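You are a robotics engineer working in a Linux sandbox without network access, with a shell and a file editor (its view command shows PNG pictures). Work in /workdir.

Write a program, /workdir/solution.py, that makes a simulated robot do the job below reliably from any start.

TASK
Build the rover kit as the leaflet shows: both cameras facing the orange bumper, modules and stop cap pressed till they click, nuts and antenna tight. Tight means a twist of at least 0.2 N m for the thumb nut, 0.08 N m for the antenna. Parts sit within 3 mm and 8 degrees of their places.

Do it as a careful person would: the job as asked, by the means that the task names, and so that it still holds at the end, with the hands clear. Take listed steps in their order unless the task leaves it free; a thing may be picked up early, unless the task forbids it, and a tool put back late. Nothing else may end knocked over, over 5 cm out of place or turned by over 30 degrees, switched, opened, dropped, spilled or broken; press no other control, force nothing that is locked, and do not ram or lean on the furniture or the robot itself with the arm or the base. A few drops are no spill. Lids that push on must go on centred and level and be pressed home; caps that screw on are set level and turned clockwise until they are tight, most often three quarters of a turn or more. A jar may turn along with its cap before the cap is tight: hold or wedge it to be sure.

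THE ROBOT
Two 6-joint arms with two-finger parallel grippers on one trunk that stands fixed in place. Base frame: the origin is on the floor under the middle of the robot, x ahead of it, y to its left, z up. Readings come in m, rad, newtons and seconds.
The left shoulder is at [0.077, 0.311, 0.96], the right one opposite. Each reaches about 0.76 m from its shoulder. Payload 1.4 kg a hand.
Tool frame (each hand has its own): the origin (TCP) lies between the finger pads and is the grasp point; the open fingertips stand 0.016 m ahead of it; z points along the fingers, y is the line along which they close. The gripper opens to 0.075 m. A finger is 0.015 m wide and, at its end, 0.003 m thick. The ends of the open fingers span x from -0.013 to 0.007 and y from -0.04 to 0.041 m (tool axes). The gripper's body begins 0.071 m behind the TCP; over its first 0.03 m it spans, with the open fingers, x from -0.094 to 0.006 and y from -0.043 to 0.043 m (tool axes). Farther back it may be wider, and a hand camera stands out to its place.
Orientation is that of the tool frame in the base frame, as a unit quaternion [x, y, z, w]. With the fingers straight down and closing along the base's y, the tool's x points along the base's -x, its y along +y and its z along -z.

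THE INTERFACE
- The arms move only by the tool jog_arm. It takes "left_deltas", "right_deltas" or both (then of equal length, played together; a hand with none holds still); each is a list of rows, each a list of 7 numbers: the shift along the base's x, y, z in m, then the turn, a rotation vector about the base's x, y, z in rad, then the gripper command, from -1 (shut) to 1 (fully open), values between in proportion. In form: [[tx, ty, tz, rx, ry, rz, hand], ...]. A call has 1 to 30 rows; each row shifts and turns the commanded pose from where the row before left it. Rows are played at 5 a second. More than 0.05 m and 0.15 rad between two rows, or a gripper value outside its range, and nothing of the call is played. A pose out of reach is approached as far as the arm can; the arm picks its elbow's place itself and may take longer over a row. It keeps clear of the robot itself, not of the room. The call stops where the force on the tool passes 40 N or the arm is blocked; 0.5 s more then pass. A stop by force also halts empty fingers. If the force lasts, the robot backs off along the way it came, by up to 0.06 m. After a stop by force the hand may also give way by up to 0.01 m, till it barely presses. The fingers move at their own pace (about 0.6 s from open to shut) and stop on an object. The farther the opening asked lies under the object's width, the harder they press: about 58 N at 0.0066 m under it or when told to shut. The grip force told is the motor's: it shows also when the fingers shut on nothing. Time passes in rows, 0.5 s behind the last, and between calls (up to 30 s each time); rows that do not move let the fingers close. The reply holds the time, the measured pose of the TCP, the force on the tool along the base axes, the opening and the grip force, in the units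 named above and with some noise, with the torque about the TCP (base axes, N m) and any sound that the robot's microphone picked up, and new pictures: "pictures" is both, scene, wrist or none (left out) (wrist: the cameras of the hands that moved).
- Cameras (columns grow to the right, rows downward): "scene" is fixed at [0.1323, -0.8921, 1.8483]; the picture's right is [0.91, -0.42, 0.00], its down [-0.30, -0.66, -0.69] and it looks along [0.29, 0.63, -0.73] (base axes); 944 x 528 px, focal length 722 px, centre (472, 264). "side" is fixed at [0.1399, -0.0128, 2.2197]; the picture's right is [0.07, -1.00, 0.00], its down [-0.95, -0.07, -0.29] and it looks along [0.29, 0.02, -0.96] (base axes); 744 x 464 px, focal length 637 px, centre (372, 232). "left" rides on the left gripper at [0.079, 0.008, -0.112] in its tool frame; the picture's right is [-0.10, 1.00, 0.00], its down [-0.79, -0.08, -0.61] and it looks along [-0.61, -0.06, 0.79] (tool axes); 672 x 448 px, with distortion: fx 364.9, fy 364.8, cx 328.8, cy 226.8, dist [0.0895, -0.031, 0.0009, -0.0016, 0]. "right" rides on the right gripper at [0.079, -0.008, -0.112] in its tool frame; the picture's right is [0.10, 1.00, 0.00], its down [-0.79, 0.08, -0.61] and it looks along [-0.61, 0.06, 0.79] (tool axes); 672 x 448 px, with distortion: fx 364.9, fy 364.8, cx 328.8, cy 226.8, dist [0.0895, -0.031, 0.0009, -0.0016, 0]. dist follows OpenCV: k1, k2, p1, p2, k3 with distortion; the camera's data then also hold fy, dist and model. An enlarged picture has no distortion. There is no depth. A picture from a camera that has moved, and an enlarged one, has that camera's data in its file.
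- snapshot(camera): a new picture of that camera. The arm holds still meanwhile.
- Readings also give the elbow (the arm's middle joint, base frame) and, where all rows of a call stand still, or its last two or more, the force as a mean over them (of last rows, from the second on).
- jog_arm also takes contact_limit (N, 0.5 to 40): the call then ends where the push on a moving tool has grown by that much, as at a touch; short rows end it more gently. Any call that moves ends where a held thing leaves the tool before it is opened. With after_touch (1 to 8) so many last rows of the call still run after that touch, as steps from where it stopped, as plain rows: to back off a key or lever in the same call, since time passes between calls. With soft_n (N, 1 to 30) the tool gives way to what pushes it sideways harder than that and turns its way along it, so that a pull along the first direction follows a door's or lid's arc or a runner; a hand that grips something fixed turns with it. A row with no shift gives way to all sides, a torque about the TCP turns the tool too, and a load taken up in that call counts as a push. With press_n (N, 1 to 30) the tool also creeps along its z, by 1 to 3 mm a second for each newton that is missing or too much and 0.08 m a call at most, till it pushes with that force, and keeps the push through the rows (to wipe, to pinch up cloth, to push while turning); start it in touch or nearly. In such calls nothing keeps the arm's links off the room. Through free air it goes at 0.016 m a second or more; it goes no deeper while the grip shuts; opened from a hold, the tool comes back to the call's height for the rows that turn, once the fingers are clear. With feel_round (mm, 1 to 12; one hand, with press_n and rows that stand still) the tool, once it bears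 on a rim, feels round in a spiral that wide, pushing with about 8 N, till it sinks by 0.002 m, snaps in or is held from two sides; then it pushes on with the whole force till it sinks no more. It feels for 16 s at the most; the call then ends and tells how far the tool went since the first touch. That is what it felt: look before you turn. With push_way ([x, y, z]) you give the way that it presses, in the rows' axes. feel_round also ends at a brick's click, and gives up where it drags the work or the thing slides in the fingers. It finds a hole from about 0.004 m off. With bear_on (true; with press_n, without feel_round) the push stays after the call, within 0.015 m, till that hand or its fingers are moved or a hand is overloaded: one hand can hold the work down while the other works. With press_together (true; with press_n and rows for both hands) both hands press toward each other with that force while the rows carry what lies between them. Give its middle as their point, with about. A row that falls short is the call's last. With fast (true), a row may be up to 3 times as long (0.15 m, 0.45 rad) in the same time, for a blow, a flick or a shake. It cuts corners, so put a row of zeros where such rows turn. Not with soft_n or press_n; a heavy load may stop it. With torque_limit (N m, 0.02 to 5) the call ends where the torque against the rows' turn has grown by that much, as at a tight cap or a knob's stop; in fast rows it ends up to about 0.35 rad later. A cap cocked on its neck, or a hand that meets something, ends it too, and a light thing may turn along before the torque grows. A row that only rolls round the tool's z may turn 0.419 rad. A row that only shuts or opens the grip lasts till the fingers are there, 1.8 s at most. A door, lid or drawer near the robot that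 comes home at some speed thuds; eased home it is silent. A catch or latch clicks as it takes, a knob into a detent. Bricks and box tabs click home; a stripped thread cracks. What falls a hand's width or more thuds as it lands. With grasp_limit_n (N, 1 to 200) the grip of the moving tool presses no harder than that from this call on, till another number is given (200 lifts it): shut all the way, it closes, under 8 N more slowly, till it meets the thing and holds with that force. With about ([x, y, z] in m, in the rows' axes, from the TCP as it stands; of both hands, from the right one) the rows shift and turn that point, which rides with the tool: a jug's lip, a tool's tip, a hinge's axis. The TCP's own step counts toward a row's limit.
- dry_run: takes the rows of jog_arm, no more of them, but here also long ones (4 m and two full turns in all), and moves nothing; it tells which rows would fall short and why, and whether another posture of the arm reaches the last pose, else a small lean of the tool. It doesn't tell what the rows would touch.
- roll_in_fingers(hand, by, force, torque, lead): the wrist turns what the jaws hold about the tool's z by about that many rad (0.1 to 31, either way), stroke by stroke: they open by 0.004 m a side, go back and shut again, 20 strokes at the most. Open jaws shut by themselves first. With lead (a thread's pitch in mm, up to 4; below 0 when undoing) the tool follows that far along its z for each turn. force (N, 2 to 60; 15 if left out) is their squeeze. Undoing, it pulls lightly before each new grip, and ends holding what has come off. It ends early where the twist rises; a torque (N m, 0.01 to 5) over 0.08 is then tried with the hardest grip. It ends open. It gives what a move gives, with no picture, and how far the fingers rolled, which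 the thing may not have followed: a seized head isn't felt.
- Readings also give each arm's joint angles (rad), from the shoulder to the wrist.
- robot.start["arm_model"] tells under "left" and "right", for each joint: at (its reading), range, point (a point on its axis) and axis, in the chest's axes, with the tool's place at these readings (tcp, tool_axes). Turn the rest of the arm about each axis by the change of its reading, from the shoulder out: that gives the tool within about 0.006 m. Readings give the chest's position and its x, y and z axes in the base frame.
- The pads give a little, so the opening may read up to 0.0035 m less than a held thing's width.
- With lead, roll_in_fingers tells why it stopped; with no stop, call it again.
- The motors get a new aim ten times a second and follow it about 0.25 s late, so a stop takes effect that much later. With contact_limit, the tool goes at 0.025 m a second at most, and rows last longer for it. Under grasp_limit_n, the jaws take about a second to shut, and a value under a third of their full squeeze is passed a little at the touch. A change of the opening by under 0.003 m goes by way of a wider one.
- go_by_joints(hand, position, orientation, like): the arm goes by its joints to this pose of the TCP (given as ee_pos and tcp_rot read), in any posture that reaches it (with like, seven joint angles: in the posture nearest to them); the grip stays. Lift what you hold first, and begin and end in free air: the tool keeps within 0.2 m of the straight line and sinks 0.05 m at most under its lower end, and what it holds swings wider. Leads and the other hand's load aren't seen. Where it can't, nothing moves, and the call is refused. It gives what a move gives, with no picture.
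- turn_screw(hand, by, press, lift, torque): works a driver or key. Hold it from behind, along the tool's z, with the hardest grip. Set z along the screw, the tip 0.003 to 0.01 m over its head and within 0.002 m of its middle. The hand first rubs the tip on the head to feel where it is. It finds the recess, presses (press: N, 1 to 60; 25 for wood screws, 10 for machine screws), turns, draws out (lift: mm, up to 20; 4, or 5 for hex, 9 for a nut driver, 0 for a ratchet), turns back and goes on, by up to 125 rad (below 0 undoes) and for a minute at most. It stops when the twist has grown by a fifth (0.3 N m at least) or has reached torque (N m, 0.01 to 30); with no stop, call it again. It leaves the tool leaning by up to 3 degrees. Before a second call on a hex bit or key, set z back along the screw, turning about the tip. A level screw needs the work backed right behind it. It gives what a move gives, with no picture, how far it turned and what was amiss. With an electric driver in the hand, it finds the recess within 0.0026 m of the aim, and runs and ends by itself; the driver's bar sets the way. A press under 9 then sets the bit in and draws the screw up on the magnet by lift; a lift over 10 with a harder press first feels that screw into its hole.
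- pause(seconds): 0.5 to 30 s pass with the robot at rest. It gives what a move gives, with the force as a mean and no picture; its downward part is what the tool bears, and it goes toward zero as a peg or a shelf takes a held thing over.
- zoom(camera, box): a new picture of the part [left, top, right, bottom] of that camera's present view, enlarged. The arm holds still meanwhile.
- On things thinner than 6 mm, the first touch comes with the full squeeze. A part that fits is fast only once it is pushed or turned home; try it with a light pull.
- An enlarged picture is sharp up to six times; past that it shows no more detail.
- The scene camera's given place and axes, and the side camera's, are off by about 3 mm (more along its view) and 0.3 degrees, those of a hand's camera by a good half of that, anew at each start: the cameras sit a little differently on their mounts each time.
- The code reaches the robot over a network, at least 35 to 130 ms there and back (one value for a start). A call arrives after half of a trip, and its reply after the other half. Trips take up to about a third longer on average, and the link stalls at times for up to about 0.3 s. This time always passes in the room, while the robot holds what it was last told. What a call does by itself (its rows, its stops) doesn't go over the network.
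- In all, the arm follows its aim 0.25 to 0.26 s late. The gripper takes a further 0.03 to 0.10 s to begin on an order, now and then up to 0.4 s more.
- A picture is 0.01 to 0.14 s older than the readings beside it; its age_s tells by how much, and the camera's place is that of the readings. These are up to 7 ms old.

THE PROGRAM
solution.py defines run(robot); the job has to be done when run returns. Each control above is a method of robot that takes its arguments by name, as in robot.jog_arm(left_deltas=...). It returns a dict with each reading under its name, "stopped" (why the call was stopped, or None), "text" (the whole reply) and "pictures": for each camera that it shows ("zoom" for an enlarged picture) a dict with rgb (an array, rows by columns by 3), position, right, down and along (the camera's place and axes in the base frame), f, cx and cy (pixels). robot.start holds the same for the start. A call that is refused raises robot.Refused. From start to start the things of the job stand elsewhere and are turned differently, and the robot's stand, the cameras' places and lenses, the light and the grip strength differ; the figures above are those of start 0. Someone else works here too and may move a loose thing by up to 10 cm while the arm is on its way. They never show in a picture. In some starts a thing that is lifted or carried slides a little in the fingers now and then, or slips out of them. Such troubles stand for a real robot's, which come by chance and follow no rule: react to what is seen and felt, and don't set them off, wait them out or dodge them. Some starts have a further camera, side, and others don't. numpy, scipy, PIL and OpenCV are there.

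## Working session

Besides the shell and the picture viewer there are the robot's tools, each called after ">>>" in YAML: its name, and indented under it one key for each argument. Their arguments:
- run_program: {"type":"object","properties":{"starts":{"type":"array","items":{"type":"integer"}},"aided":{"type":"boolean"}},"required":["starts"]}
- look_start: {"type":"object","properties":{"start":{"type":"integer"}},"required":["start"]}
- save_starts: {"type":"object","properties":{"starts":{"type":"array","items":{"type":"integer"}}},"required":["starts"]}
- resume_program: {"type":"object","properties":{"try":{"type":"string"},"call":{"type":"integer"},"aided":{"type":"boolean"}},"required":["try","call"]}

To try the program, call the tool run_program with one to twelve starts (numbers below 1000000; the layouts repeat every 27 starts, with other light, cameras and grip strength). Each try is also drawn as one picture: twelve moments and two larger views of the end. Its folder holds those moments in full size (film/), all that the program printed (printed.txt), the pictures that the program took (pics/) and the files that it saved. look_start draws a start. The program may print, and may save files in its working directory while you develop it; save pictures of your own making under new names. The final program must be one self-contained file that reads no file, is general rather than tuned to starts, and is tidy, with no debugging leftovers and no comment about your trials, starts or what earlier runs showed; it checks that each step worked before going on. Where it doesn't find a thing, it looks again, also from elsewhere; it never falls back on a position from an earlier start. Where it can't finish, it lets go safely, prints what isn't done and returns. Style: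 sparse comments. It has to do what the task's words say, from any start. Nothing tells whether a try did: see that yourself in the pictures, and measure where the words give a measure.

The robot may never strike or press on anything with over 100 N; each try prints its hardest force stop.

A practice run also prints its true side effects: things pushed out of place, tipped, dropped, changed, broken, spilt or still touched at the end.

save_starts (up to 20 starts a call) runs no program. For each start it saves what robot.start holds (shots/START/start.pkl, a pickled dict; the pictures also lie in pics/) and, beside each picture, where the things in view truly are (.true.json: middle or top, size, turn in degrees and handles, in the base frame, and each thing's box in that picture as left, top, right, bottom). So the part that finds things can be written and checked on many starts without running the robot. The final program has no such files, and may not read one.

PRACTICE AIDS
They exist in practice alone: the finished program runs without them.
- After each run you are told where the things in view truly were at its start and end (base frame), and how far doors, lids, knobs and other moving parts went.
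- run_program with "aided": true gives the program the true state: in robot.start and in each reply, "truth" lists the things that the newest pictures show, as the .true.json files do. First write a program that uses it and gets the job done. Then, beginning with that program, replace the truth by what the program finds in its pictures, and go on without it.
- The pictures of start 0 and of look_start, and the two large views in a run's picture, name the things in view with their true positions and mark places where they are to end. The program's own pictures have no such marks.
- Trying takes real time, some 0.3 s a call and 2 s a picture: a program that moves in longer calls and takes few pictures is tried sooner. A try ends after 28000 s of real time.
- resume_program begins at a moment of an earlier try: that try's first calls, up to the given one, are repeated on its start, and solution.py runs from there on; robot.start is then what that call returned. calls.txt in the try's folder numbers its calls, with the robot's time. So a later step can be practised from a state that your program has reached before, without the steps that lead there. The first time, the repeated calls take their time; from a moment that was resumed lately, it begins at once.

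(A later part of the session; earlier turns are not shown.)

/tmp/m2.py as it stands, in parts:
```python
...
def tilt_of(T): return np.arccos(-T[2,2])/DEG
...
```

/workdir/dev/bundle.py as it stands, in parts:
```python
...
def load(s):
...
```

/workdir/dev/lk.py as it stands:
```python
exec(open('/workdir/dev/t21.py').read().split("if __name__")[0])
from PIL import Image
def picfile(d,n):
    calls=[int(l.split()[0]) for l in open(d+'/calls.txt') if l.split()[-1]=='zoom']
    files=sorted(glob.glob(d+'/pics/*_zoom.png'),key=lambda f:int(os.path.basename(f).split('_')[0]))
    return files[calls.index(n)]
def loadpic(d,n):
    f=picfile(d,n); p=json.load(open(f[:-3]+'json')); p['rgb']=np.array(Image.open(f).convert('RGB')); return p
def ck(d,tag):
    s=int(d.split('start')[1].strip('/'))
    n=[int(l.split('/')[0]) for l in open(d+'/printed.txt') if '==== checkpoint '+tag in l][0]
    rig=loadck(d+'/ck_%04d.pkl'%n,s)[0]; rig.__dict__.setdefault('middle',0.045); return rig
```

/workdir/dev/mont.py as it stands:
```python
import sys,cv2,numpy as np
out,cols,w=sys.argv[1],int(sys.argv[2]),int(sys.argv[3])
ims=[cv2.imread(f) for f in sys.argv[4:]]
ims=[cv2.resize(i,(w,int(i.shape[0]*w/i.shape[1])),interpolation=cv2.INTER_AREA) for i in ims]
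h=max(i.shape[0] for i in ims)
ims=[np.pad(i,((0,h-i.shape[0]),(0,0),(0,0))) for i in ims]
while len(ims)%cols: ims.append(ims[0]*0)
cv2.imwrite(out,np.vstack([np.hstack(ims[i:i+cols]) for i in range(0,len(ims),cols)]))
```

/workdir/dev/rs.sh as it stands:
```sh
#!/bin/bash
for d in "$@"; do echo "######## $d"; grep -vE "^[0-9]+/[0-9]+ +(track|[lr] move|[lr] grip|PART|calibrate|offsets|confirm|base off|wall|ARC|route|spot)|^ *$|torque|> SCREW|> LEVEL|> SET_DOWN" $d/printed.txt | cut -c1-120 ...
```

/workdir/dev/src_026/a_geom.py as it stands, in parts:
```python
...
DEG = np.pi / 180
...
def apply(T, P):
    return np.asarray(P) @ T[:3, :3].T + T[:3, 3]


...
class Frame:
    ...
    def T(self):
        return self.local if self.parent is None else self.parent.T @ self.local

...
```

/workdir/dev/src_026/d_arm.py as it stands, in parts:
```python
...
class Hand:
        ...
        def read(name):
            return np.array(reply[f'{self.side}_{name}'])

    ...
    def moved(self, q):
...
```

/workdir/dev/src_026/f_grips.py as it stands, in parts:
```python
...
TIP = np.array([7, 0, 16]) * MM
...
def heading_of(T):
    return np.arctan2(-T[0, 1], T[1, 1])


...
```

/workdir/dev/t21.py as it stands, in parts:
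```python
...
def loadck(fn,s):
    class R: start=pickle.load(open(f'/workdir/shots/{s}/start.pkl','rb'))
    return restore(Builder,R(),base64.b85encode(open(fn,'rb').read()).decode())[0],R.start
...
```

```bash
cd /workdir; for d in runs/028_*; do echo "## $d"; grep -E "paint|FACE" $d/printed.txt | head -7 | sed -E 's/^[0-9]+\/[0-9]+ +//; s/<genexpr> //' | tr '\n' ' '; echo; sed -n '/checkpoint 6/,$p' $d/printed.txt | grep -E "PLAN|> |push \[-|FAIL|track.*compu" | sed -E 's/ F \[.*\] w/ w/' | cut -c1-130 | head -16; done
```

```text
## runs/028_start45
paint v41 0.89 paint v41 0.59 > FACE -69 -> -69 paint spot v75 0.92 
154/180 PLAN computer 0.10 0.1s
154/180 > DRAG
157/187   track v[157] x1 all 0.81 compu 0.84/136 | moved -0.5 0.1 0.0 0.0 -0.0 0.1
160/191     l move n 5 err -2.7 -0.1 -1.0 -0.1 0.9 -0.0 push [-2.5 -0.4 -4. ] w 40.9 e -16
164/195   track v[164] x1 all 0.80 compu 0.82/121 | moved -0.6 0.2 0.0 0.0 -0.0 -2.2
164/195 PLAN computer 0.84 left tilt 52 head -56 0.1s
167/201   track v[167] x1 all 0.73 base 0.64/309 compu 0.76/90 | moved 0.6 0.2 -0.0 -0.0 -0.0 -0.1
173/208 > SET_DOWN
178/217   track v[177, 178] x1 all 0.71 base 0.65/352 compu 0.83/198 | moved 0.6 -0.6 -0.3 0.1 -0.3 0.2 | off 0.5 -1.0 22.2 0.1 -0
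## runs/028_start47
paint v37 0.80 paint v37 0.51 > FACE -98 -> -98 paint spot v69 0.91 
164/211 PLAN computer 0.10 0.2s
164/211 > DRAG
167/220   track v[167] x1 all 0.81 compu 0.84/134 | moved 0.3 0.3 -0.0 0.0 -0.0 0.2
170/224     l move n 3 err -1.4 -1.1 -1.5 -0.1 0.5 -0.2 push [-2.5 -0.4 -4. ] w 40.9 e -33
174/228   track v[174] x1 all 0.81 compu 0.85/137 | moved 1.3 1.4 -0.0 0.0 -0.0 0.0
174/228 PLAN computer 0.10 0.1s
174/228 > DRAG
177/231   track v[177] x1 all 0.80 compu 0.83/136 | moved 0.0 0.1 -0.0 -0.0 -0.0 -0.1
180/237     l move n 10 err -22.8 -2.1 -25.0 -0.6 5.4 -0.2 push [-2.5 -0.2 -4. ] w 40.9 e -6
184/241   track v[184] x4 all 0.28 compu 0.16/147 | moved 0.0 0.0 0.0 0.0 0.0 0.0
184/241 FAILED the computer is not where it was
## runs/028_start50
paint v45 0.88 paint v45 0.59 > FACE -101 -> -101 
148/172 PLAN computer 0.10 0.1s
148/172 > DRAG
151/180   track v[151] x1 all 0.80 compu 0.84/134 | moved 0.4 -0.2 -0.0 -0.0 -0.0 0.0
154/184     l move n 3 err -3.7 -0.6 -2.5 -0.2 1.2 -0.1 push [-2.5 -0.4 -4. ] w 40.8 e -32
158/188   track v[158] x1 all 0.80 compu 0.84/137 | moved 0.3 0.6 0.0 -0.0 -0.0 0.1
158/188 PLAN computer 0.10 0.1s
158/188 > DRAG
161/191   track v[161] x1 all 0.75 compu 0.77/136 | moved 0.8 -0.0 -0.0 -0.0 0.0 0.2
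164/197     l move n 11 err -3.4 -0.5 -2.1 -0.1 1.0 -0.1 push [-2.4 -0.6 -4. ] w 41.0 e -0
168/201   track v[168] x1 all 0.83 compu 0.86/98 | moved -0.1 0.1 0.0 0.0 -0.0 -4.3
168/201 PLAN computer 1.00 left tilt 44 head -58 0.0s
171/207   track v[171] x1 all 0.69 base 0.61/208 compu 0.75/92 | moved 0.4 0.4 -0.0 -0.0 -0.0 -0.1
178/215 > SET_DOWN
185/227   track v[184, 185] x1 all 0.72 base 0.63/231 compu 0.82/210 | moved 0.2 -1.3 0.4 0.2 -0.3 -0.1 | off 0.4 -2.0 24.8 0.2 -0
## runs/028_start51
paint v36 0.88 paint v36 0.56 > FACE -80 -> -80 
145/177 PLAN computer 0.10 0.1s
145/177 > DRAG
148/184   track v[148] x1 all 0.82 compu 0.86/141 | moved 0.5 0.1 0.0 0.0 -0.0 -0.3
151/190     l move n 9 err -0.1 -4.1 -0.7 -0.3 0.6 -1.0 push [-1.7 -1.8 -4. ] w 41.2 e -22
155/193   track v[155] x1 all 0.80 compu 0.84/131 | moved -0.1 -0.6 0.0 -0.0 0.0 -4.2
155/193 PLAN computer 0.60 left tilt 58 head -61 0.1s
158/201   track v[158] x1 all 0.70 base 0.64/452 rack 0.46/21 compu 0.71/81 | moved 0.2 0.3 -0.0 -0.0 -0.0 0.0
162/207 > SET_DOWN
168/214   track v[167, 168] x1 all 0.73 base 0.66/264 compu 0.81/163 | moved 0.4 0.1 -0.5 0.1 -0.3 0.2 | off 1.6 0.3 25.1 0.4 -0.7
## runs/028_start52
paint v36 0.83 paint v36 0.51 > FACE -79 -> -79 
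145/184 PLAN computer 0.10 0.1s
145/184 > DRAG
148/191   track v[148] x1 all 0.84 compu 0.84/137 | moved -0.1 -0.5 0.0 0.0 0.0 0.2
151/196     l move n 3 err -3.4 -0.6 0.1 -0.2 0.9 -0.3 push [-2.5 -0.4 -4. ] w 41.0 e -29
155/200   track v[155] x1 all 0.83 compu 0.84/126 | moved -0.5 -0.0 0.0 -0.0 -0.0 -0.0
155/200 PLAN computer 0.10 0.1s
155/200 > DRAG
158/204   track v[158] x1 all 0.85 compu 0.85/141 | moved -0.4 -0.1 -0.0 0.0 -0.0 -0.2
161/210     l move n 12 err -3.0 -0.5 -0.1 -0.1 0.5 -0.1 push [-2.4 -0.6 -4. ] w 40.9 e 4
165/214   track v[165] x1 all 0.81 compu 0.86/100 | moved 0.6 1.4 0.0 0.0 -0.0 0.2
165/214 PLAN computer 0.96 left tilt 44 head -58 0.0s
168/221   track v[168] x1 all 0.70 base 0.57/208 compu 0.74/95 | moved -0.0 0.1 0.0 -0.0 -0.0 0.0
172/227 > SET_DOWN
178/233   track v[177, 178] x1 all 0.72 base 0.59/180 long  0.47/33 compu 0.82/221 | moved -0.3 -0.0 0.1 0.3 -0.3 0.0 | off -0.4 0
## runs/028_start53
paint v36 0.76 paint v36 0.51 > FACE -88 -> -88 paint spot v78 0.95 
151/203 PLAN computer 0.10 0.1s
151/203 > DRAG
154/210   track v[154] x1 all 0.79 compu 0.85/142 | moved -0.4 0.1 0.0 0.0 0.0 -0.1
161/220   track v[161] x3 all 0.79 compu 0.80/112 | moved -9.3 2.3 -0.0 0.0 0.0 -25.4
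161/220 PLAN computer 0.10 0.1s
161/220 > DRAG
164/224   track v[164] x1 all 0.78 compu 0.81/140 | moved 0.2 0.6 0.0 0.0 0.0 -0.4
167/229     l move n 6 err -5.5 -0.7 -1.3 -0.0 1.6 0.1 push [-2.5  0.3 -4. ] w 41.1 e -5
171/233   track v[171] x1 all 0.80 compu 0.86/140 | moved -0.9 1.0 0.0 -0.0 0.0 0.2
171/233 PLAN computer 0.85 left tilt 44 head -76 0.1s
174/240   track v[174] x1 all 0.71 base 0.69/270 compu 0.76/92 | moved -0.1 -0.9 0.0 -0.0 -0.0 0.3
178/246 > SET_DOWN
183/254   track v[182, 183] x1 all 0.74 base 0.70/224 compu 0.80/220 | moved -1.4 -0.5 -0.3 0.0 -0.3 -0.1 | off -1.3 -0.4 22.0 0.1
## runs/028_start58
paint v37 0.77 paint v37 0.46 > FACE -79 -> -79 paint spot v68 0.95 
146/184 PLAN computer 0.10 0.1s
146/184 > DRAG
149/194   track v[149] x1 all 0.77 compu 0.77/123 | moved -1.4 -0.0 -0.0 0.0 -0.0 0.6
152/201     l move n 16 err -30.2 -4.4 -23.0 -1.0 7.0 -0.7 push [-2.4 -0.5 -4. ] w 40.9 e 21
156/205   track v[156] x4 all 0.35 compu 0.22/140 | moved 0.0 0.0 0.0 0.0 0.0 0.0
156/205 FAILED the computer is not where it was
## runs/028_start64
paint v38 0.80 paint v38 0.52 > FACE -62 -> -62 paint spot v72 0.95 
139/184 PLAN computer 0.10 0.1s
139/184 > DRAG
142/191   track v[142] x1 all 0.80 compu 0.85/139 | moved 0.2 -0.3 -0.0 0.0 -0.0 -0.2
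145/196     l move n 9 err -3.5 -5.8 -0.8 -0.6 0.7 -0.3 push [-2.  -1.5 -4. ] w 41.2 e -27
149/200   track v[149] x1 all 0.76 compu 0.80/121 | moved 1.6 3.7 0.0 0.0 -0.0 -3.1
149/200 PLAN computer 0.92 left tilt 52 head -55 0.1s
152/207   track v[152] x1 all 0.66 base 0.57/313 compu 0.70/86 | moved 0.7 0.4 -0.0 -0.0 -0.0 -0.4
158/214 > SET_DOWN
164/226   track v[163, 164] x1 all 0.68 base 0.60/343 compu 0.80/189 | moved -0.2 -1.3 -0.1 0.1 -0.4 -0.4 | off -0.1 -0.9 24.8 0.1
## runs/028_start72
paint v41 0.85 paint v41 0.55 > FACE -69 -> -69 paint spot v75 0.93 
147/181 PLAN computer 0.10 0.1s
147/181 > DRAG
150/187   track v[150] x1 all 0.81 compu 0.85/132 | moved -0.4 0.1 -0.0 0.0 -0.0 -0.1
153/192     l move n 5 err -3.9 1.2 -0.4 -0.2 0.3 -0.1 push [-2.5 -0.5 -4. ] w 40.9 e -14
157/196   track v[157] x1 all 0.77 compu 0.82/111 | moved -0.2 -1.5 0.0 -0.0 -0.0 -0.5
157/196 PLAN computer 0.94 left tilt 48 head -55 0.0s
160/202   track v[160] x1 all 0.70 base 0.63/279 compu 0.73/91 drive 0.39/16 | moved 1.0 -0.1 -0.0 -0.0 -0.0 -0.1
165/209 > SET_DOWN
171/218   track v[170, 171] x1 all 0.72 base 0.64/293 compu 0.81/210 | moved 0.4 0.4 -0.3 0.1 -0.5 0.1 | off 0.0 -0.1 21.3 0.1 -0.
## runs/028_start74
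paint v37 0.90 paint v37 0.57 > FACE -98 -> -98 paint spot v76 0.92 
157/212 PLAN computer 0.10 0.1s
157/212 > DRAG
160/220   track v[160] x1 all 0.81 compu 0.85/132 | moved 0.4 0.4 -0.0 0.0 -0.0 0.2
163/226    >> jog_arm [] stopped in row 7 (left hand): the force on the tool passed its limit at 40 N (the readings are from after
163/226     l move n 3 err -13.7 -0.9 -22.9 -0.5 4.2 0.4 push [-2.5 -0.4 -4. ] w 40.8 e -34
167/230   track v[167] x2 all 0.70 compu 0.69/103 | moved 38.1 8.9 -0.0 0.0 0.0 6.1
167/230 PLAN computer 0.10 0.1s
167/230 > DRAG
170/234   track v[170] x1 all 0.81 compu 0.84/133 | moved 2.0 0.0 0.0 0.0 -0.0 0.1
173/239    >> jog_arm [] stopped in row 7 (left hand): the force on the tool passed its limit at 40 N (the readings are from after
173/239     l move n 4 err -13.0 -1.3 -22.6 -0.5 4.8 0.1 push [-2.5 -0.4 -4. ] w 40.8 e -37
177/243   track v[177] x4 all 0.60 compu 0.59/115 | moved 20.7 3.6 0.0 -0.0 0.0 3.5
177/243 PLAN computer 0.10 0.1s
177/243 > DRAG
180/248   track v[180] x4 all 0.61 compu 0.56/127 | moved 20.6 3.1 -0.0 0.0 -0.0 -2.0
180/248 FAILED the computer is not where it was
## runs/028_start77
paint v101 0.86 paint v101 0.61 > FACE -101 -> -101 
205/236 PLAN computer 0.10 0.1s
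205/236 > DRAG
208/244   track v[208] x1 all 0.81 compu 0.84/135 | moved 0.9 0.2 -0.0 -0.0 0.0 0.3
211/249     l move n 3 err -4.2 -0.3 -2.6 0.0 0.8 0.3 push [-2.5 -0.4 -4. ] w 41.0 e -33
215/253   track v[215] x1 all 0.79 compu 0.83/137 | moved -0.1 0.2 0.0 -0.0 -0.0 0.8
215/253 PLAN computer 0.10 0.1s
215/253 > DRAG
218/256   track v[218] x1 all 0.79 compu 0.83/99 | moved 0.4 -0.1 -0.0 -0.0 0.0 -0.1
221/262     l move n 11 err -4.6 -1.3 -2.3 0.1 1.0 -0.1 push [-2.4 -0.6 -4. ] w 41.0 e 1
225/266   track v[225] x1 all 0.82 compu 0.86/97 | moved 0.6 2.2 0.0 0.0 -0.0 -1.2
225/266 PLAN computer 0.96 left tilt 44 head -54 0.0s
228/272   track v[228] x1 all 0.69 base 0.58/224 compu 0.76/102 | moved 0.1 0.5 0.0 -0.0 -0.0 -0.0
233/279 > SET_DOWN
239/291   track v[238, 239] x1 all 0.72 base 0.59/233 compu 0.82/199 | moved 0.1 -0.3 -0.1 0.3 -0.6 0.5 | off -1.1 0.2 20.8 0.3 -0
## runs/028_start86
paint v39 0.85 paint v39 0.61 > FACE -101 -> -101 
138/173 PLAN computer 0.10 0.1s
138/173 > DRAG
141/181   track v[141] x1 all 0.72 compu 0.72/139 | moved 0.0 -0.7 -0.0 0.0 -0.0 1.1
144/185     l move n 3 err -2.4 -0.1 -0.4 -0.1 0.9 0.4 push [-2.5 -0.3 -4. ] w 40.9 e -33
148/189   track v[148] x1 all 0.79 compu 0.81/110 | moved 2.6 0.8 -0.0 -0.0 -0.0 -1.4
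148/189 PLAN computer 0.10 0.1s
148/189 > DRAG
151/193   track v[151] x1 all 0.73 compu 0.74/121 | moved -1.0 -0.5 -0.0 0.0 -0.0 1.0
154/200     l move n 17 err -26.8 -2.8 -22.0 -0.7 6.5 -0.5 push [-2.5 -0.4 -4. ] w 40.9 e 26
158/204   track v[158] x4 all 0.23 compu 0.15/139 | moved 0.0 0.0 0.0 0.0 0.0 0.0
158/204 FAILED the computer is not where it was
```

```bash
cd /workdir; for s in 45 74; do echo "## $s"; sed -n '/checkpoint 2/,/checkpoint 3/p' runs/028_start$s/printed.txt | cut -c1-170; done; for d in runs/028_*; do echo $d $(grep "PART lidar" $d/printed.txt | cut -d' ' -f4-5) $(sed -n '/checkpoint 2/,/checkpoint 3/p' $d/printed.txt | grep -E "spotfit|lidar now|FAIL|>>" | cut -c1-120); done
```

```text
## 45
41/36 ==== checkpoint 2 lidar
41/36 > RAKE
44/40   track v[44] x4 all 0.64 base 0.58/420 mast 0.70/147 | moved 0.5 -0.3 0.0 0.0 -0.0 -0.9
45/42     r move n 2 err -1.0 0.5 0.3 0.3 0.0 0.1 w 54.3 e 6
46/44     r move n 3 err -0.4 -1.2 0.1 -0.3 0.0 -0.1 w 54.3 e 7
47/45     r grip w 39.1 50.9
48/46     r move n 4 err 1.0 -0.0 0.3 0.1 -0.2 0.0 w 39.1 e 4
50/52     r move n 5 err 0.0 -1.3 1.6 -0.1 -0.6 -0.3 w 39.1 e -46
51/56     r move n 16 err 3.3 0.8 5.7 -0.1 -1.2 0.1 push [ 0.   0.  -0.3] F [4.0, 0.3, -1.9] M [-0.03, -0.03, 0.0] w 39.1 e -7
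52/58     r move n 6 err -0.2 0.7 -0.4 -0.0 -0.3 0.2 w 39.1 e -7
52/58 > STOW
58/66   track v[57, 58] x1 all 0.67 base 0.56/431 mast 0.73/296 lidar 0.46/75 | moved -0.3 0.1 0.1 -0.0 -0.0 0.5 | off -0.3 1.4 34.0 0.1 0.1 0.7
59/68     r move n 3 err -0.3 -0.5 1.1 -0.3 0.1 0.1 w 39.1 e 5
62/69   track v[61, 62] x1 all 0.67 base 0.56/403 mast 0.71/307 lidar 0.44/76 | moved -0.3 0.3 -1.0 -0.0 -0.0 0.1 | off -0.7 -0.7 20.6 -0.3 0.0 0.2
63/70     r move n 1 err -0.6 -0.2 -0.8 -0.0 0.4 0.1 w 39.1 e 5
64/70     r move n 1 err 0.0 -0.4 -1.2 0.1 -0.1 -0.2 w 39.1 e 6
65/74     r move n 14 err -0.7 -1.0 -4.0 -0.2 0.3 -0.0 push [ 0.   0.  -1.4] F [-0.9, -0.8, -0.1] M [0.04, -0.02, -0.04] w 39.1 e 6
66/75     r move n 4 err -1.9 0.5 0.0 -0.1 0.2 0.1 push [ 0  0 -2] F [-2.6, -0.8, 2.4] M [0.0, 0.04, 0.05] w 39.1 e 8
67/76     r move n 2 err -0.4 0.1 -0.0 0.1 -0.1 0.1 push [ 0.   0.  -0.4] F [-4.2, -1.8, 1.3] M [0.0, 0.01, -0.05] w 39.1 e 8
68/77     r grip w 63.9 0.1
69/78     r move n 4 err 1.1 1.6 1.1 0.2 -0.2 0.1 w 63.9 e 5
72/80   track v[71, 72] x4 all 0.66 base 0.59/383 mast 0.67/288 lidar 0.44/76 | moved 1.0 -0.4 -0.0 -0.1 -0.3 -0.1 | off -1.2 0.0 0.0 -0.2 -0.1 0.1
75/85   spotfit v[75] x1 all 0.77 lidar 0.78/176 0.78 | moved 5.2 -0.8 0.2 0.1 0.0 -0.0
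75/85     paint spot v75 0.92
75/85   spot lidar right True
75/85 lidar now [ 733.9 -354.7  740.2]
75/85 ELBOW -46 r move/rake
75/85 ==== checkpoint 3 base
## 74
37/39 ==== checkpoint 2 lidar
37/39 > RAKE
40/44   track v[40] x1 all 0.72 base 0.66/381 mast 0.71/154 | moved 0.6 0.3 0.0 -0.0 0.0 -0.2
41/45     r move n 2 err -0.2 -1.0 0.3 0.0 -0.2 -0.2 w 54.0 e 16
42/46     r move n 3 err -0.1 0.2 0.3 0.2 0.2 0.1 w 54.0 e 17
43/48     r grip w 39.1 49.6
44/49     r move n 4 err 0.6 0.5 0.5 -0.1 0.1 -0.0 w 39.1 e 13
46/55     r move n 6 err -0.6 -1.0 -1.0 -0.1 0.1 -0.3 w 39.1 e -32
47/59     r move n 16 err 3.8 -1.2 1.9 -0.0 -0.7 -0.0 push [ 0.   0.  -0.3] F [4.9, -0.2, -2.6] M [-0.03, 0.04, 0.0] w 39.1 e 0
48/61     r move n 6 err -0.1 0.3 -2.8 0.2 0.1 -0.0 w 39.1 e 0
48/61 > STOW
54/72   track v[53, 54] x1 all 0.70 base 0.61/340 mast 0.71/308 lidar 0.24/29 | moved -0.4 0.9 -0.5 0.4 0.1 -0.7 | off 0.9 4.1 34.5 0.7 -0.2 -0.4
55/74     r move n 3 err 0.1 -0.1 -1.5 -0.3 0.0 -0.1 w 39.1 e 15
58/75   track v[57, 58] x1 all 0.72 base 0.67/318 mast 0.70/324 lidar 0.32/30 | moved -0.6 0.1 0.3 0.1 0.0 -0.1 | off -0.6 -0.5 19.3 -0.2 0.1 -0.2
59/80     r move n 15 err -0.4 -0.5 -1.1 0.0 0.3 0.0 push [ 0.   0.  -1.4] F [-2.0, -0.6, -1.2] M [0.04, -0.02, -0.02] w 39.1 e 15
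62/81   track v[61, 62] x1 all 0.72 base 0.70/301 mast 0.69/319 lidar 0.23/25 | moved -0.0 -0.0 0.0 -0.0 -0.0 -0.1 | off -0.8 -0.3 12.5 0.0 0.2 -0.0
63/84     r move n 13 err -3.8 -1.4 -4.1 0.0 0.5 0.1 push [ 0.   0.  -1.7] F [-2.8, -0.9, -0.2] M [0.03, -0.04, -0.05] w 39.1 e 17
66/86   track v[65, 66] x10 all 0.55 base 0.73/294 rack 0.25/208 long  0.30/24 long  0.23/130 anten 0.23/243 mast 0.68/325 lidar 0.20/23 | moved -0.9 0.5 -0.2 0.1 0.2 0.0
67/90     r move n 4 err -3.7 -1.2 -0.7 -0.1 0.7 0.2 push [ 0  0 -2] F [-4.7, -1.3, 1.8] M [0.03, -0.01, 0.01] w 39.1 e 17
68/91     r move n 2 err 0.3 0.3 0.4 0.1 -0.1 0.0 push [ 0.   0.  -0.4] F [-1.2, -0.4, 0.8] M [0.03, 0.0, 0.01] w 39.1 e 17
69/92     r grip w 56.9 0.0
70/93     r move n 4 err -0.7 -0.5 1.7 -0.2 -0.0 0.1 w 56.9 e 15
73/94   track v[72, 73] x4 all 0.59 base 0.69/309 rack 0.27/158 long  0.32/19 long  0.27/121 anten 0.43/213 mast 0.68/287 lidar 0.28/24 | moved -0.2 0.0 0.6 0.1 -0.5 -0.1
76/101   spotfit v[76] x1 all 0.79 lidar 0.80/175 0.80 | moved 4.7 -0.2 0.2 0.0 -0.0 -0.0
76/101     paint spot v76 0.92
76/101   spot lidar right True
76/101 lidar now [ 733.1 -357.2  740.3]
76/101 ELBOW -32 r move/rake
76/101 ==== checkpoint 3 base
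runs/028_start45 798.2 -358.1 75/85 spotfit v[75] x1 all 0.77 lidar 0.78/176 0.78 | moved 5.2 -0.8 0.2 0.1 0.0 -0.0 75/85 lidar now [ 733.9 -354.7 740.2]
runs/028_start47 798.8 -360.3 69/85 spotfit v[69] x1 all 0.72 top d 0.21/20 lidar 0.78/176 0.78 | moved 4.7 -0.5 0.0 0.0 0.0 -0.0 69/85 lidar now [ 734.6 -355.8 740. ]
runs/028_start50 656.7 -345.4 72/72 lidar now [ 656.3 -345.2 740. ]
runs/028_start51 657.6 -342.8 69/74 lidar now [ 657.5 -343.2 740. ]
runs/028_start52 668.1 -340.1 64/74 lidar now [ 667.9 -340.4 740. ]
runs/028_start53 687.1 -456.7 78/100 spotfit v[78] x1 all 0.83 lidar 0.83/174 0.83 | moved 3.1 -1.7 0.2 0.0 -0.0 -0.0 78/100 lidar now [ 625.2 -440.4 740.4]
runs/028_start58 747.5 -360.4 68/84 spotfit v[68] x2 all 0.71 top d 0.29/48 lidar 0.83/172 0.83 | moved 13.4 -2.0 0.1 -0.0 -0.0 0.0 68/84 lidar now [ 691.9 -356.7 740.1]
runs/028_start64 781.8 -353.4 72/89 spotfit v[72] x1 all 0.76 top d 0.44/37 lidar 0.83/173 0.83 | moved 3.5 0.4 0.1 0.0 0.0 -0.0 72/89 lidar now [ 716.4 -348.3 740.1]
runs/028_start72 800.0 -357.8 75/88 spotfit v[75] x1 all 0.78 lidar 0.79/175 0.79 | moved 5.1 -1.2 0.3 0.0 -0.0 -0.0 75/88 lidar now [ 736.1 -354.1 740.3]
runs/028_start74 797.9 -361.7 76/101 spotfit v[76] x1 all 0.79 lidar 0.80/175 0.80 | moved 4.7 -0.2 0.2 0.0 -0.0 -0.0 76/101 lidar now [ 733.1 -357.2 740.3]
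runs/028_start77 658.8 -350.6 128/129 lidar now [ 658.4 -350.5 740.1]
runs/028_start86 652.1 -344.8 64/72 lidar now [ 652.4 -344.6 740. ]
```

```bash
cd /workdir; cat > dev/t52.py <<'E'
exec(open('/workdir/dev/t47.py').read().split("if __name__")[0])
for d in sorted(glob.glob('/workdir/runs/02[4-8]_*')):
    s=int(d.split('start')[1]); f=sorted(glob.glob(d+'/ck_*.pkl'))
    if len(f)<2 or not os.path.exists(f'/workdir/shots/{s}'): continue
    rig=loadck(f[-1],s)[0]
    for e in pickle.load(open(d+'/log.pkl','rb')):
        if e['push'] is not None and e['push'][2]==-4 and abs(e['push'][:2]).max()>1:
            h=rig.left if e['side']=='left' else rig.right; o=[]
            for q in (e['q0'],e['q']):
                h.moved(q); T=h.T.copy(); o.append('%s tilt %.1f head %.0f roll %.1f'%(np.round(apply(T,TIP)*1000),tilt_of(T),heading_of(T)/DEG,np.arcsin(T[2,1])/DEG))
            print(d[14:],e['n'],*o,sep=' | ')
E
OMP_NUM_THREADS=1 python3 dev/t52.py; sed -n '1,/checkpoint 1/p' runs/028_start77/printed.txt | cut -c1-200 | grep -v PART
```

```text
7/7   confirm base scene True at 668 34 740 yaw -83 | v7:0.66/739 v7:0.51/697 v7:0.67/741
8/7   confirm plywood deck scene True at 707 262 756 yaw -90 | v8:0.73/544
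16/7   confirm top deck scene False at 2000 0 0 yaw 0 | v9:0.57/481 v9:0.54/484 v9:0.58/481 v9:0.17/493 v9:0.18/470 v9:0.14/456 v9:0.20/463 v9:0.31/472 v9:0.17/482 v9:0.20/472 v10:0.22/458 v10:0.17/49
17/7   confirm rack scene True at 483 76 740 yaw -87 | v17:0.64/479
18/7   confirm computer scene True at 745 415 740 yaw -89 | v18:0.75/116
19/7   confirm battery scene True at 467 338 740 yaw -87 | v19:0.75/107
21/7   confirm driver scene True at 533 404 740 yaw -119 | v20:0.16/101 v21:0.31/71 v21:0.82/77
22/7   confirm stereo camera scene True at 471 -250 740 yaw -101 | v22:0.79/132
23/7   confirm lidar scene True at 659 -350 740 yaw -90 | v23:0.80/175
24/7   confirm stop cap scene True at 545 -197 740 yaw -90 | v24:0.82/48
25/7   confirm nut scene True at 581 -329 740 yaw -90 | v25:0.77/54
26/7   confirm nut scene True at 461 -376 740 yaw -90 | v26:0.72/53
27/7   confirm nut scene True at 524 -318 740 yaw -90 | v27:0.73/54
31/21 > REVIEW
34/27   calibrate left v30 base 0.70/236 plywo 0.75/216 rack 0.69/186 short 0.84/36 short 0.85/36 short 0.86/36 long  0.68/44 long  0.67/46 batte 0.78/47 drive 0.86/57
34/27   calibrate left v31 base 0.70/235
34/27   calibrate left v31 plywo 0.74/217
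34/27   calibrate left v31 
34/27   calibrate left v31 rack 0.73/187 short 0.84/36 short 0.86/36 short 0.86/36 long  0.67/44 long  0.71/46
34/27   calibrate left v31 
34/27   calibrate left v31 batte 0.80/47
34/27   calibrate left v31 drive 0.86/57
34/27   calibrate left v31 
34/27   calibrate left v31 
34/27   calibrate left v31 
34/27   calibrate left v31 
34/27   calibrate left v31 
34/27   calibrate left v31 
34/27   calibrate left v34 base 0.75/451 rack 0.53/84 long  0.72/42 long  0.70/35 anten 0.85/49 mast 0.73/46 lidar 0.60/38
34/27   offsets [-0.3  0.5 -0.1  1.6  0.9  0.7]
38/31 > REVIEW
38/31   confirm top deck right False at 2000 -0 -0 yaw -0 | 
41/37   calibrate right v38 rack 0.59/93 anten 0.84/27 mast 0.64/72
41/37   calibrate right v38 
41/37   calibrate right v38 
41/37   calibrate right v38 
41/37   calibrate right v38 stere 0.69/140
41/37   calibrate right v38 lidar 0.86/49
41/37   calibrate right v38 
41/37   calibrate right v38 
41/37   calibrate right v38 
41/37   calibrate right v38 nut 0.74/30
41/37   calibrate right v41 base 0.69/522 plywo 0.68/122 top d 0.33/76 rack 0.69/102 short 0.82/27 short 0.81/26 long  0.74/39 long  0.79/31
41/37   calibrate right v41 base 0.68/522 plywo 0.69/120 top d 0.36/78 rack 0.69/103 short 0.82/27 short 0.81/26 long  0.72/39 long  0.79/31
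41/37   calibrate right v41 base 0.69/520 plywo 0.67/121 top d 0.31/78 rack 0.68/95 short 0.82/28 short 0.81/26 long  0.74/39 long  0.78/32
41/37   offsets [-0.3  0.   0.1  0.7  0.9 -2.2]
41/37 > FIND
51/42   confirm top deck right False at 2000 0 0 yaw -0 | v45:0.35/300 v45:0.53/300 v45:0.45/304 v45:0.15/321 v45:0.19/307 v45:0.14/302 v45:0.20/308 v45:0.14/303 v45:0.19/314 v45:0.15/321 v46:0.08/343
54/51   confirm top deck left False at 2000 0 0 yaw -0 | 
65/54   confirm top deck right False at 2000 0 0 yaw -0 | v58:0.48/335 v58:0.49/340 v58:0.48/335 v58:0.25/350 v58:0.17/347 v58:0.16/363 v58:0.20/330 v58:0.18/356 v58:0.19/351 v58:0.17/361 v59:0.05/316
68/62   confirm top deck left False at 2000 0 0 yaw -0 | 
79/67   confirm top deck right False at 2000 0 0 yaw -0 | v72:0.54/417 v72:0.55/388 v72:0.44/390 v72:0.20/360 v72:0.28/419 v72:0.29/404 v72:0.28/417 v72:0.29/419 v72:0.29/432 v72:0.28/435 v73:0.06/347
84/75   confirm top deck left False at 2000 0 0 yaw -0 | v83:0.18/259 v84:0.15/248
98/86   confirm top deck scene True at 674 -198 756 yaw -89 | v91:0.58/479 v91:0.58/475 v91:0.58/481 v91:0.16/457 v91:0.21/464 v91:0.18/457 v91:0.30/459 v91:0.30/472 v91:0.29/476 v91:0.19/472 v92:0.22
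98/86 ==== checkpoint 1 face
```

```bash
cd /workdir; sed -i "s/e\['push'\]\[2\]==-4/abs(e['push'][2]+4)<0.1/" dev/t52.py; OMP_NUM_THREADS=1 python3 dev/t52.py; cd runs/028_start77; python3 ../../dev/mont.py /tmp/m.jpg 2 700 v0009.jpg v0045.jpg v0058.jpg v0072.jpg; grep -h "confirm top deck" ../02[458]_*/printed.txt | cut -c1-120 | awk '{print $6,$14,$15}' | tr '\n' ';'
```

```text
024_start27 | 5 | [604. 433. 764.] tilt 27.2 head 14 roll -0.0 | [610. 391. 765.] tilt 27.1 head 31 roll -0.7
024_start27 | 5 | [608. 391. 765.] tilt 27.6 head 9 roll 0.1 | [605. 407. 765.] tilt 27.4 head 28 roll 1.3
024_start27 | 6 | [610. 402. 765.] tilt 27.5 head 10 roll 0.1 | [607. 392. 764.] tilt 26.9 head 28 roll -0.4
024_start28 | 9 | [648. 418. 765.] tilt 35.5 head 11 roll -0.0 | [564. 398. 765.] tilt 34.7 head 46 roll 0.3
024_start3 | 5 | [630. 421. 765.] tilt 27.3 head 12 roll 0.0 | [605. 395. 765.] tilt 26.4 head 30 roll 0.2
024_start31 | 13 | [700. 426. 764.] tilt 43.3 head 11 roll 0.2 | [566. 398. 765.] tilt 43.6 head 46 roll 0.4
024_start33 | 16 | [686. 424. 764.] tilt 43.7 head 11 roll 0.2 | [528. 349. 765.] tilt 43.7 head 46 roll 0.6
024_start35 | 9 | [624. 429. 765.] tilt 27.5 head 13 roll -0.0 | [566. 397. 765.] tilt 26.8 head 47 roll 0.2
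024_start36 | 9 | [689. 441. 765.] tilt 44.2 head 13 roll 0.3 | [608. 399. 765.] tilt 43.7 head 47 roll 0.5
024_start37 | 9 | [659. 435. 765.] tilt 35.8 head 13 roll -0.1 | [608. 396. 765.] tilt 35.8 head 47 roll 0.2
024_start39 | 9 | [614. 435. 764.] tilt 27.4 head 14 roll 0.2 | [564. 395. 765.] tilt 26.4 head 49 roll 0.8
024_start41 | 9 | [617. 432. 764.] tilt 27.5 head 13 roll 0.1 | [608. 392. 764.] tilt 26.8 head 47 roll 0.3
024_start41 | 5 | [604. 391. 764.] tilt 27.3 head 9 roll 0.1 | [612. 409. 765.] tilt 28.9 head 28 roll 0.6
025_start17 | 9 | [613. 430. 765.] tilt 27.2 head 13 roll 0.0 | [608. 391. 764.] tilt 26.9 head 47 roll -0.0
025_start17 | 5 | [601. 391. 765.] tilt 27.2 head 9 roll -0.1 | [609. 409. 765.] tilt 28.5 head 28 roll 0.5
025_start17 | 6 | [613. 399. 765.] tilt 27.1 head 10 roll 0.0 | [600. 396. 765.] tilt 25.5 head 28 roll 0.5
025_start19 | 9 | [636. 438. 763.] tilt 27.4 head 14 roll 0.1 | [605. 394. 763.] tilt 26.7 head 48 roll 0.3
025_start20 | 12 | [731. 417. 763.] tilt 52.0 head 10 roll 0.1 | [587. 397. 740.] tilt 47.9 head 44 roll 3.1
025_start20 | 12 | [730. 416. 764.] tilt 51.9 head 10 roll -0.3 | [589. 398. 740.] tilt 48.6 head 44 roll 2.4
025_start20 | 12 | [731. 414. 763.] tilt 52.1 head 10 roll -0.2 | [587. 399. 740.] tilt 48.5 head 44 roll 2.4
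025_start20 | 12 | [731. 414. 764.] tilt 52.3 head 9 roll -0.1 | [588. 399. 740.] tilt 48.5 head 43 roll 2.4
025_start20 | 11 | [728. 415. 765.] tilt 52.5 head 9 roll 0.0 | [588. 398. 741.] tilt 48.8 head 44 roll 3.5
025_start20 | 11 | [725. 414. 764.] tilt 52.0 head 9 roll 0.1 | [589. 398. 741.] tilt 49.0 head 44 roll 3.8
025_start20 | 11 | [723. 413. 764.] tilt 51.8 head 9 roll 0.0 | [589. 398. 740.] tilt 50.1 head 44 roll 2.5
025_start21 | 9 | [627. 437. 766.] tilt 27.9 head 13 roll 0.2 | [607. 392. 765.] tilt 26.6 head 47 roll 0.1
025_start21 | 6 | [607. 397. 765.] tilt 27.5 head 9 roll -0.1 | [610. 411. 766.] tilt 28.9 head 29 roll 0.8
025_start21 | 9 | [703. 185. 765.] tilt 43.5 head -11 roll -0.4 | [610. 200. 765.] tilt 43.9 head -11 roll -0.2
025_start22 | 8 | [680. 433. 763.] tilt 35.5 head 12 roll 0.0 | [605. 398. 764.] tilt 34.8 head 30 roll 0.5
025_start23 | 13 | [744. 419. 763.] tilt 52.6 head 10 roll 0.0 | [586. 399. 740.] tilt 47.9 head 44 roll 3.4
025_start23 | 12 | [738. 417. 763.] tilt 52.2 head 9 roll 0.0 | [583. 400. 740.] tilt 48.0 head 44 roll 3.5
025_start23 | 12 | [733. 416. 763.] tilt 51.6 head 9 roll 0.1 | [585. 399. 741.] tilt 47.5 head 44 roll 3.4
025_start23 | 12 | [732. 416. 762.] tilt 51.6 head 9 roll 0.1 | [585. 398. 740.] tilt 47.7 head 44 roll 3.5
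025_start23 | 12 | [730. 414. 763.] tilt 51.6 head 9 roll -0.2 | [585. 399. 741.] tilt 47.7 head 44 roll 3.2
025_start23 | 11 | [727. 413. 764.] tilt 51.9 head 9 roll -0.2 | [587. 399. 740.] tilt 47.7 head 44 roll 3.0
025_start23 | 11 | [724. 414. 763.] tilt 44.0 head 9 roll -0.3 | [605. 400. 764.] tilt 43.5 head 45 roll 0.4
025_start24 | 9 | [643. 419. 764.] tilt 35.6 head 11 roll -0.0 | [607. 395. 764.] tilt 34.9 head 46 roll 0.2
025_start25 | 11 | [719. 433. 764.] tilt 51.9 head 12 roll 0.1 | [590. 399. 741.] tilt 48.2 head 46 roll 2.9
025_start25 | 11 | [713. 433. 764.] tilt 52.1 head 11 roll -0.2 | [586. 397. 741.] tilt 48.0 head 46 roll 2.8
025_start25 | 10 | [708. 428. 765.] tilt 44.2 head 11 roll -0.2 | [606. 399. 765.] tilt 43.7 head 46 roll 0.1
025_start56 | 9 | [672. 438. 763.] tilt 35.5 head 13 roll 0.1 | [606. 396. 764.] tilt 35.1 head 47 roll 0.2
025_start59 | 17 | [740. 422. 763.] tilt 52.7 head 11 roll 0.1 | [692. 400. 742.] tilt 48.7 head 17 roll -0.0
025_start59 | 16 | [739. 415. 764.] tilt 52.4 head 10 roll 0.2 | [544. 346. 740.] tilt 46.6 head 44 roll 3.6
028_start45 | 5 | [638. 420. 764.] tilt 35.5 head 12 roll -0.1 | [606. 416. 764.] tilt 35.1 head 30 roll 0.4
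028_start47 | 3 | [713. 413. 764.] tilt 46.2 head 10 roll 0.0 | [689. 407. 764.] tilt 45.5 head 10 roll -0.1
028_start47 | 10 | [709. 412. 763.] tilt 46.0 head 10 roll -0.0 | [586. 407. 740.] tilt 41.9 head 44 roll 3.4
028_start50 | 3 | [728. 415. 762.] tilt 45.5 head 10 roll -0.0 | [704. 411. 762.] tilt 44.7 head 10 roll 0.0
028_start50 | 11 | [718. 412. 763.] tilt 45.2 head 10 roll -0.1 | [606. 388. 763.] tilt 45.2 head 45 roll 0.6
028_start51 | 9 | [638. 421. 765.] tilt 35.3 head 11 roll -0.0 | [609. 391. 764.] tilt 35.3 head 46 roll 0.3
028_start52 | 3 | [706. 425. 764.] tilt 45.4 head 11 roll -0.1 | [683. 423. 765.] tilt 45.0 head 11 roll -0.1
028_start52 | 12 | [693. 425. 766.] tilt 42.3 head 11 roll -0.0 | [567. 399. 765.] tilt 41.6 head 46 roll 0.3
028_start53 | 9 | [605. 333. 763.] tilt 27.4 head 3 roll 0.1 | [611. 304. 764.] tilt 27.3 head 37 roll -0.6
028_start53 | 6 | [601. 307. 764.] tilt 27.5 head 1 roll 0.1 | [564. 311. 764.] tilt 26.5 head 19 roll 0.6
028_start58 | 16 | [703. 432. 765.] tilt 46.2 head 12 roll 0.0 | [498. 394. 742.] tilt 40.7 head 46 roll 4.4
028_start64 | 9 | [655. 432. 765.] tilt 35.5 head 12 roll 0.5 | [605. 394. 765.] tilt 35.2 head 47 roll 0.4
028_start72 | 5 | [639. 421. 764.] tilt 35.8 head 12 roll -0.1 | [606. 417. 765.] tilt 35.6 head 30 roll 0.0
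028_start74 | 3 | [710. 412. 765.] tilt 46.5 head 10 roll -0.0 | [673. 406. 742.] tilt 41.8 head 10 roll 0.2
028_start74 | 4 | [712. 412. 765.] tilt 46.2 head 10 roll 0.2 | [675. 407. 742.] tilt 41.3 head 10 roll 0.3
028_start77 | 3 | [732. 412. 762.] tilt 45.6 head 10 roll -0.2 | [708. 409. 763.] tilt 45.2 head 10 roll 0.1
028_start77 | 11 | [722. 409. 763.] tilt 46.2 head 9 roll -0.1 | [605. 382. 763.] tilt 45.3 head 44 roll 0.6
028_start86 | 3 | [730. 420. 765.] tilt 46.4 head 11 roll 0.1 | [704. 417. 765.] tilt 45.1 head 11 roll 0.1
028_start86 | 17 | [714. 419. 764.] tilt 45.7 head 11 roll 0.3 | [501. 387. 743.] tilt 41.1 head 45 roll 4.1
True v9:0.62/486 v9:0.62/487;True v9:0.65/443 ;True v9:0.72/333 ;True v9:0.61/445 v9:0.61/445;True v9:0.71/445 ;True v9:0.68/466 ;True v9:0.74/371 ;True v473:0.72/291 ;True v9:0.65/435 ;True v9:0.68/401 ;True v9:0.73/393 ;True v9:0.70/394 ;True v9:0.64/494 ;True v9:0.63/557 v9:0.62/557;True v9:0.68/451 ;True v9:0.72/436 ;True v9:0.67/493 ;True v9:0.67/471 ;True v9:0.67/462 ;True v9:0.71/427 ;False  ;False  ;True v64:0.66/368 ;True v9:0.67/423 ;True v9:0.67/428 ;True v9:0.67/440 ;True v9:0.66/438 ;False  ;True v9:0.69/418 ;True v9:0.69/460 ;True v9:0.69/413 ;True v9:0.66/451 ;True v9:0.70/456 ;True v9:0.70/485 ;True v9:0.68/432 ;True v9:0.70/403 ;True v9:0.69/416 ;True v9:0.70/493 ;False v9:0.57/481 v9:0.54/484;False  ;False v45:0.35/300 v45:0.53/300;False  ;False v58:0.48/335 v58:0.49/340;False  ;False v72:0.54/417 v72:0.55/388;False v83:0.18/259 v84:0.15/248;True v91:0.58/479 v91:0.58/475;True v9:0.73/440 ;
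```

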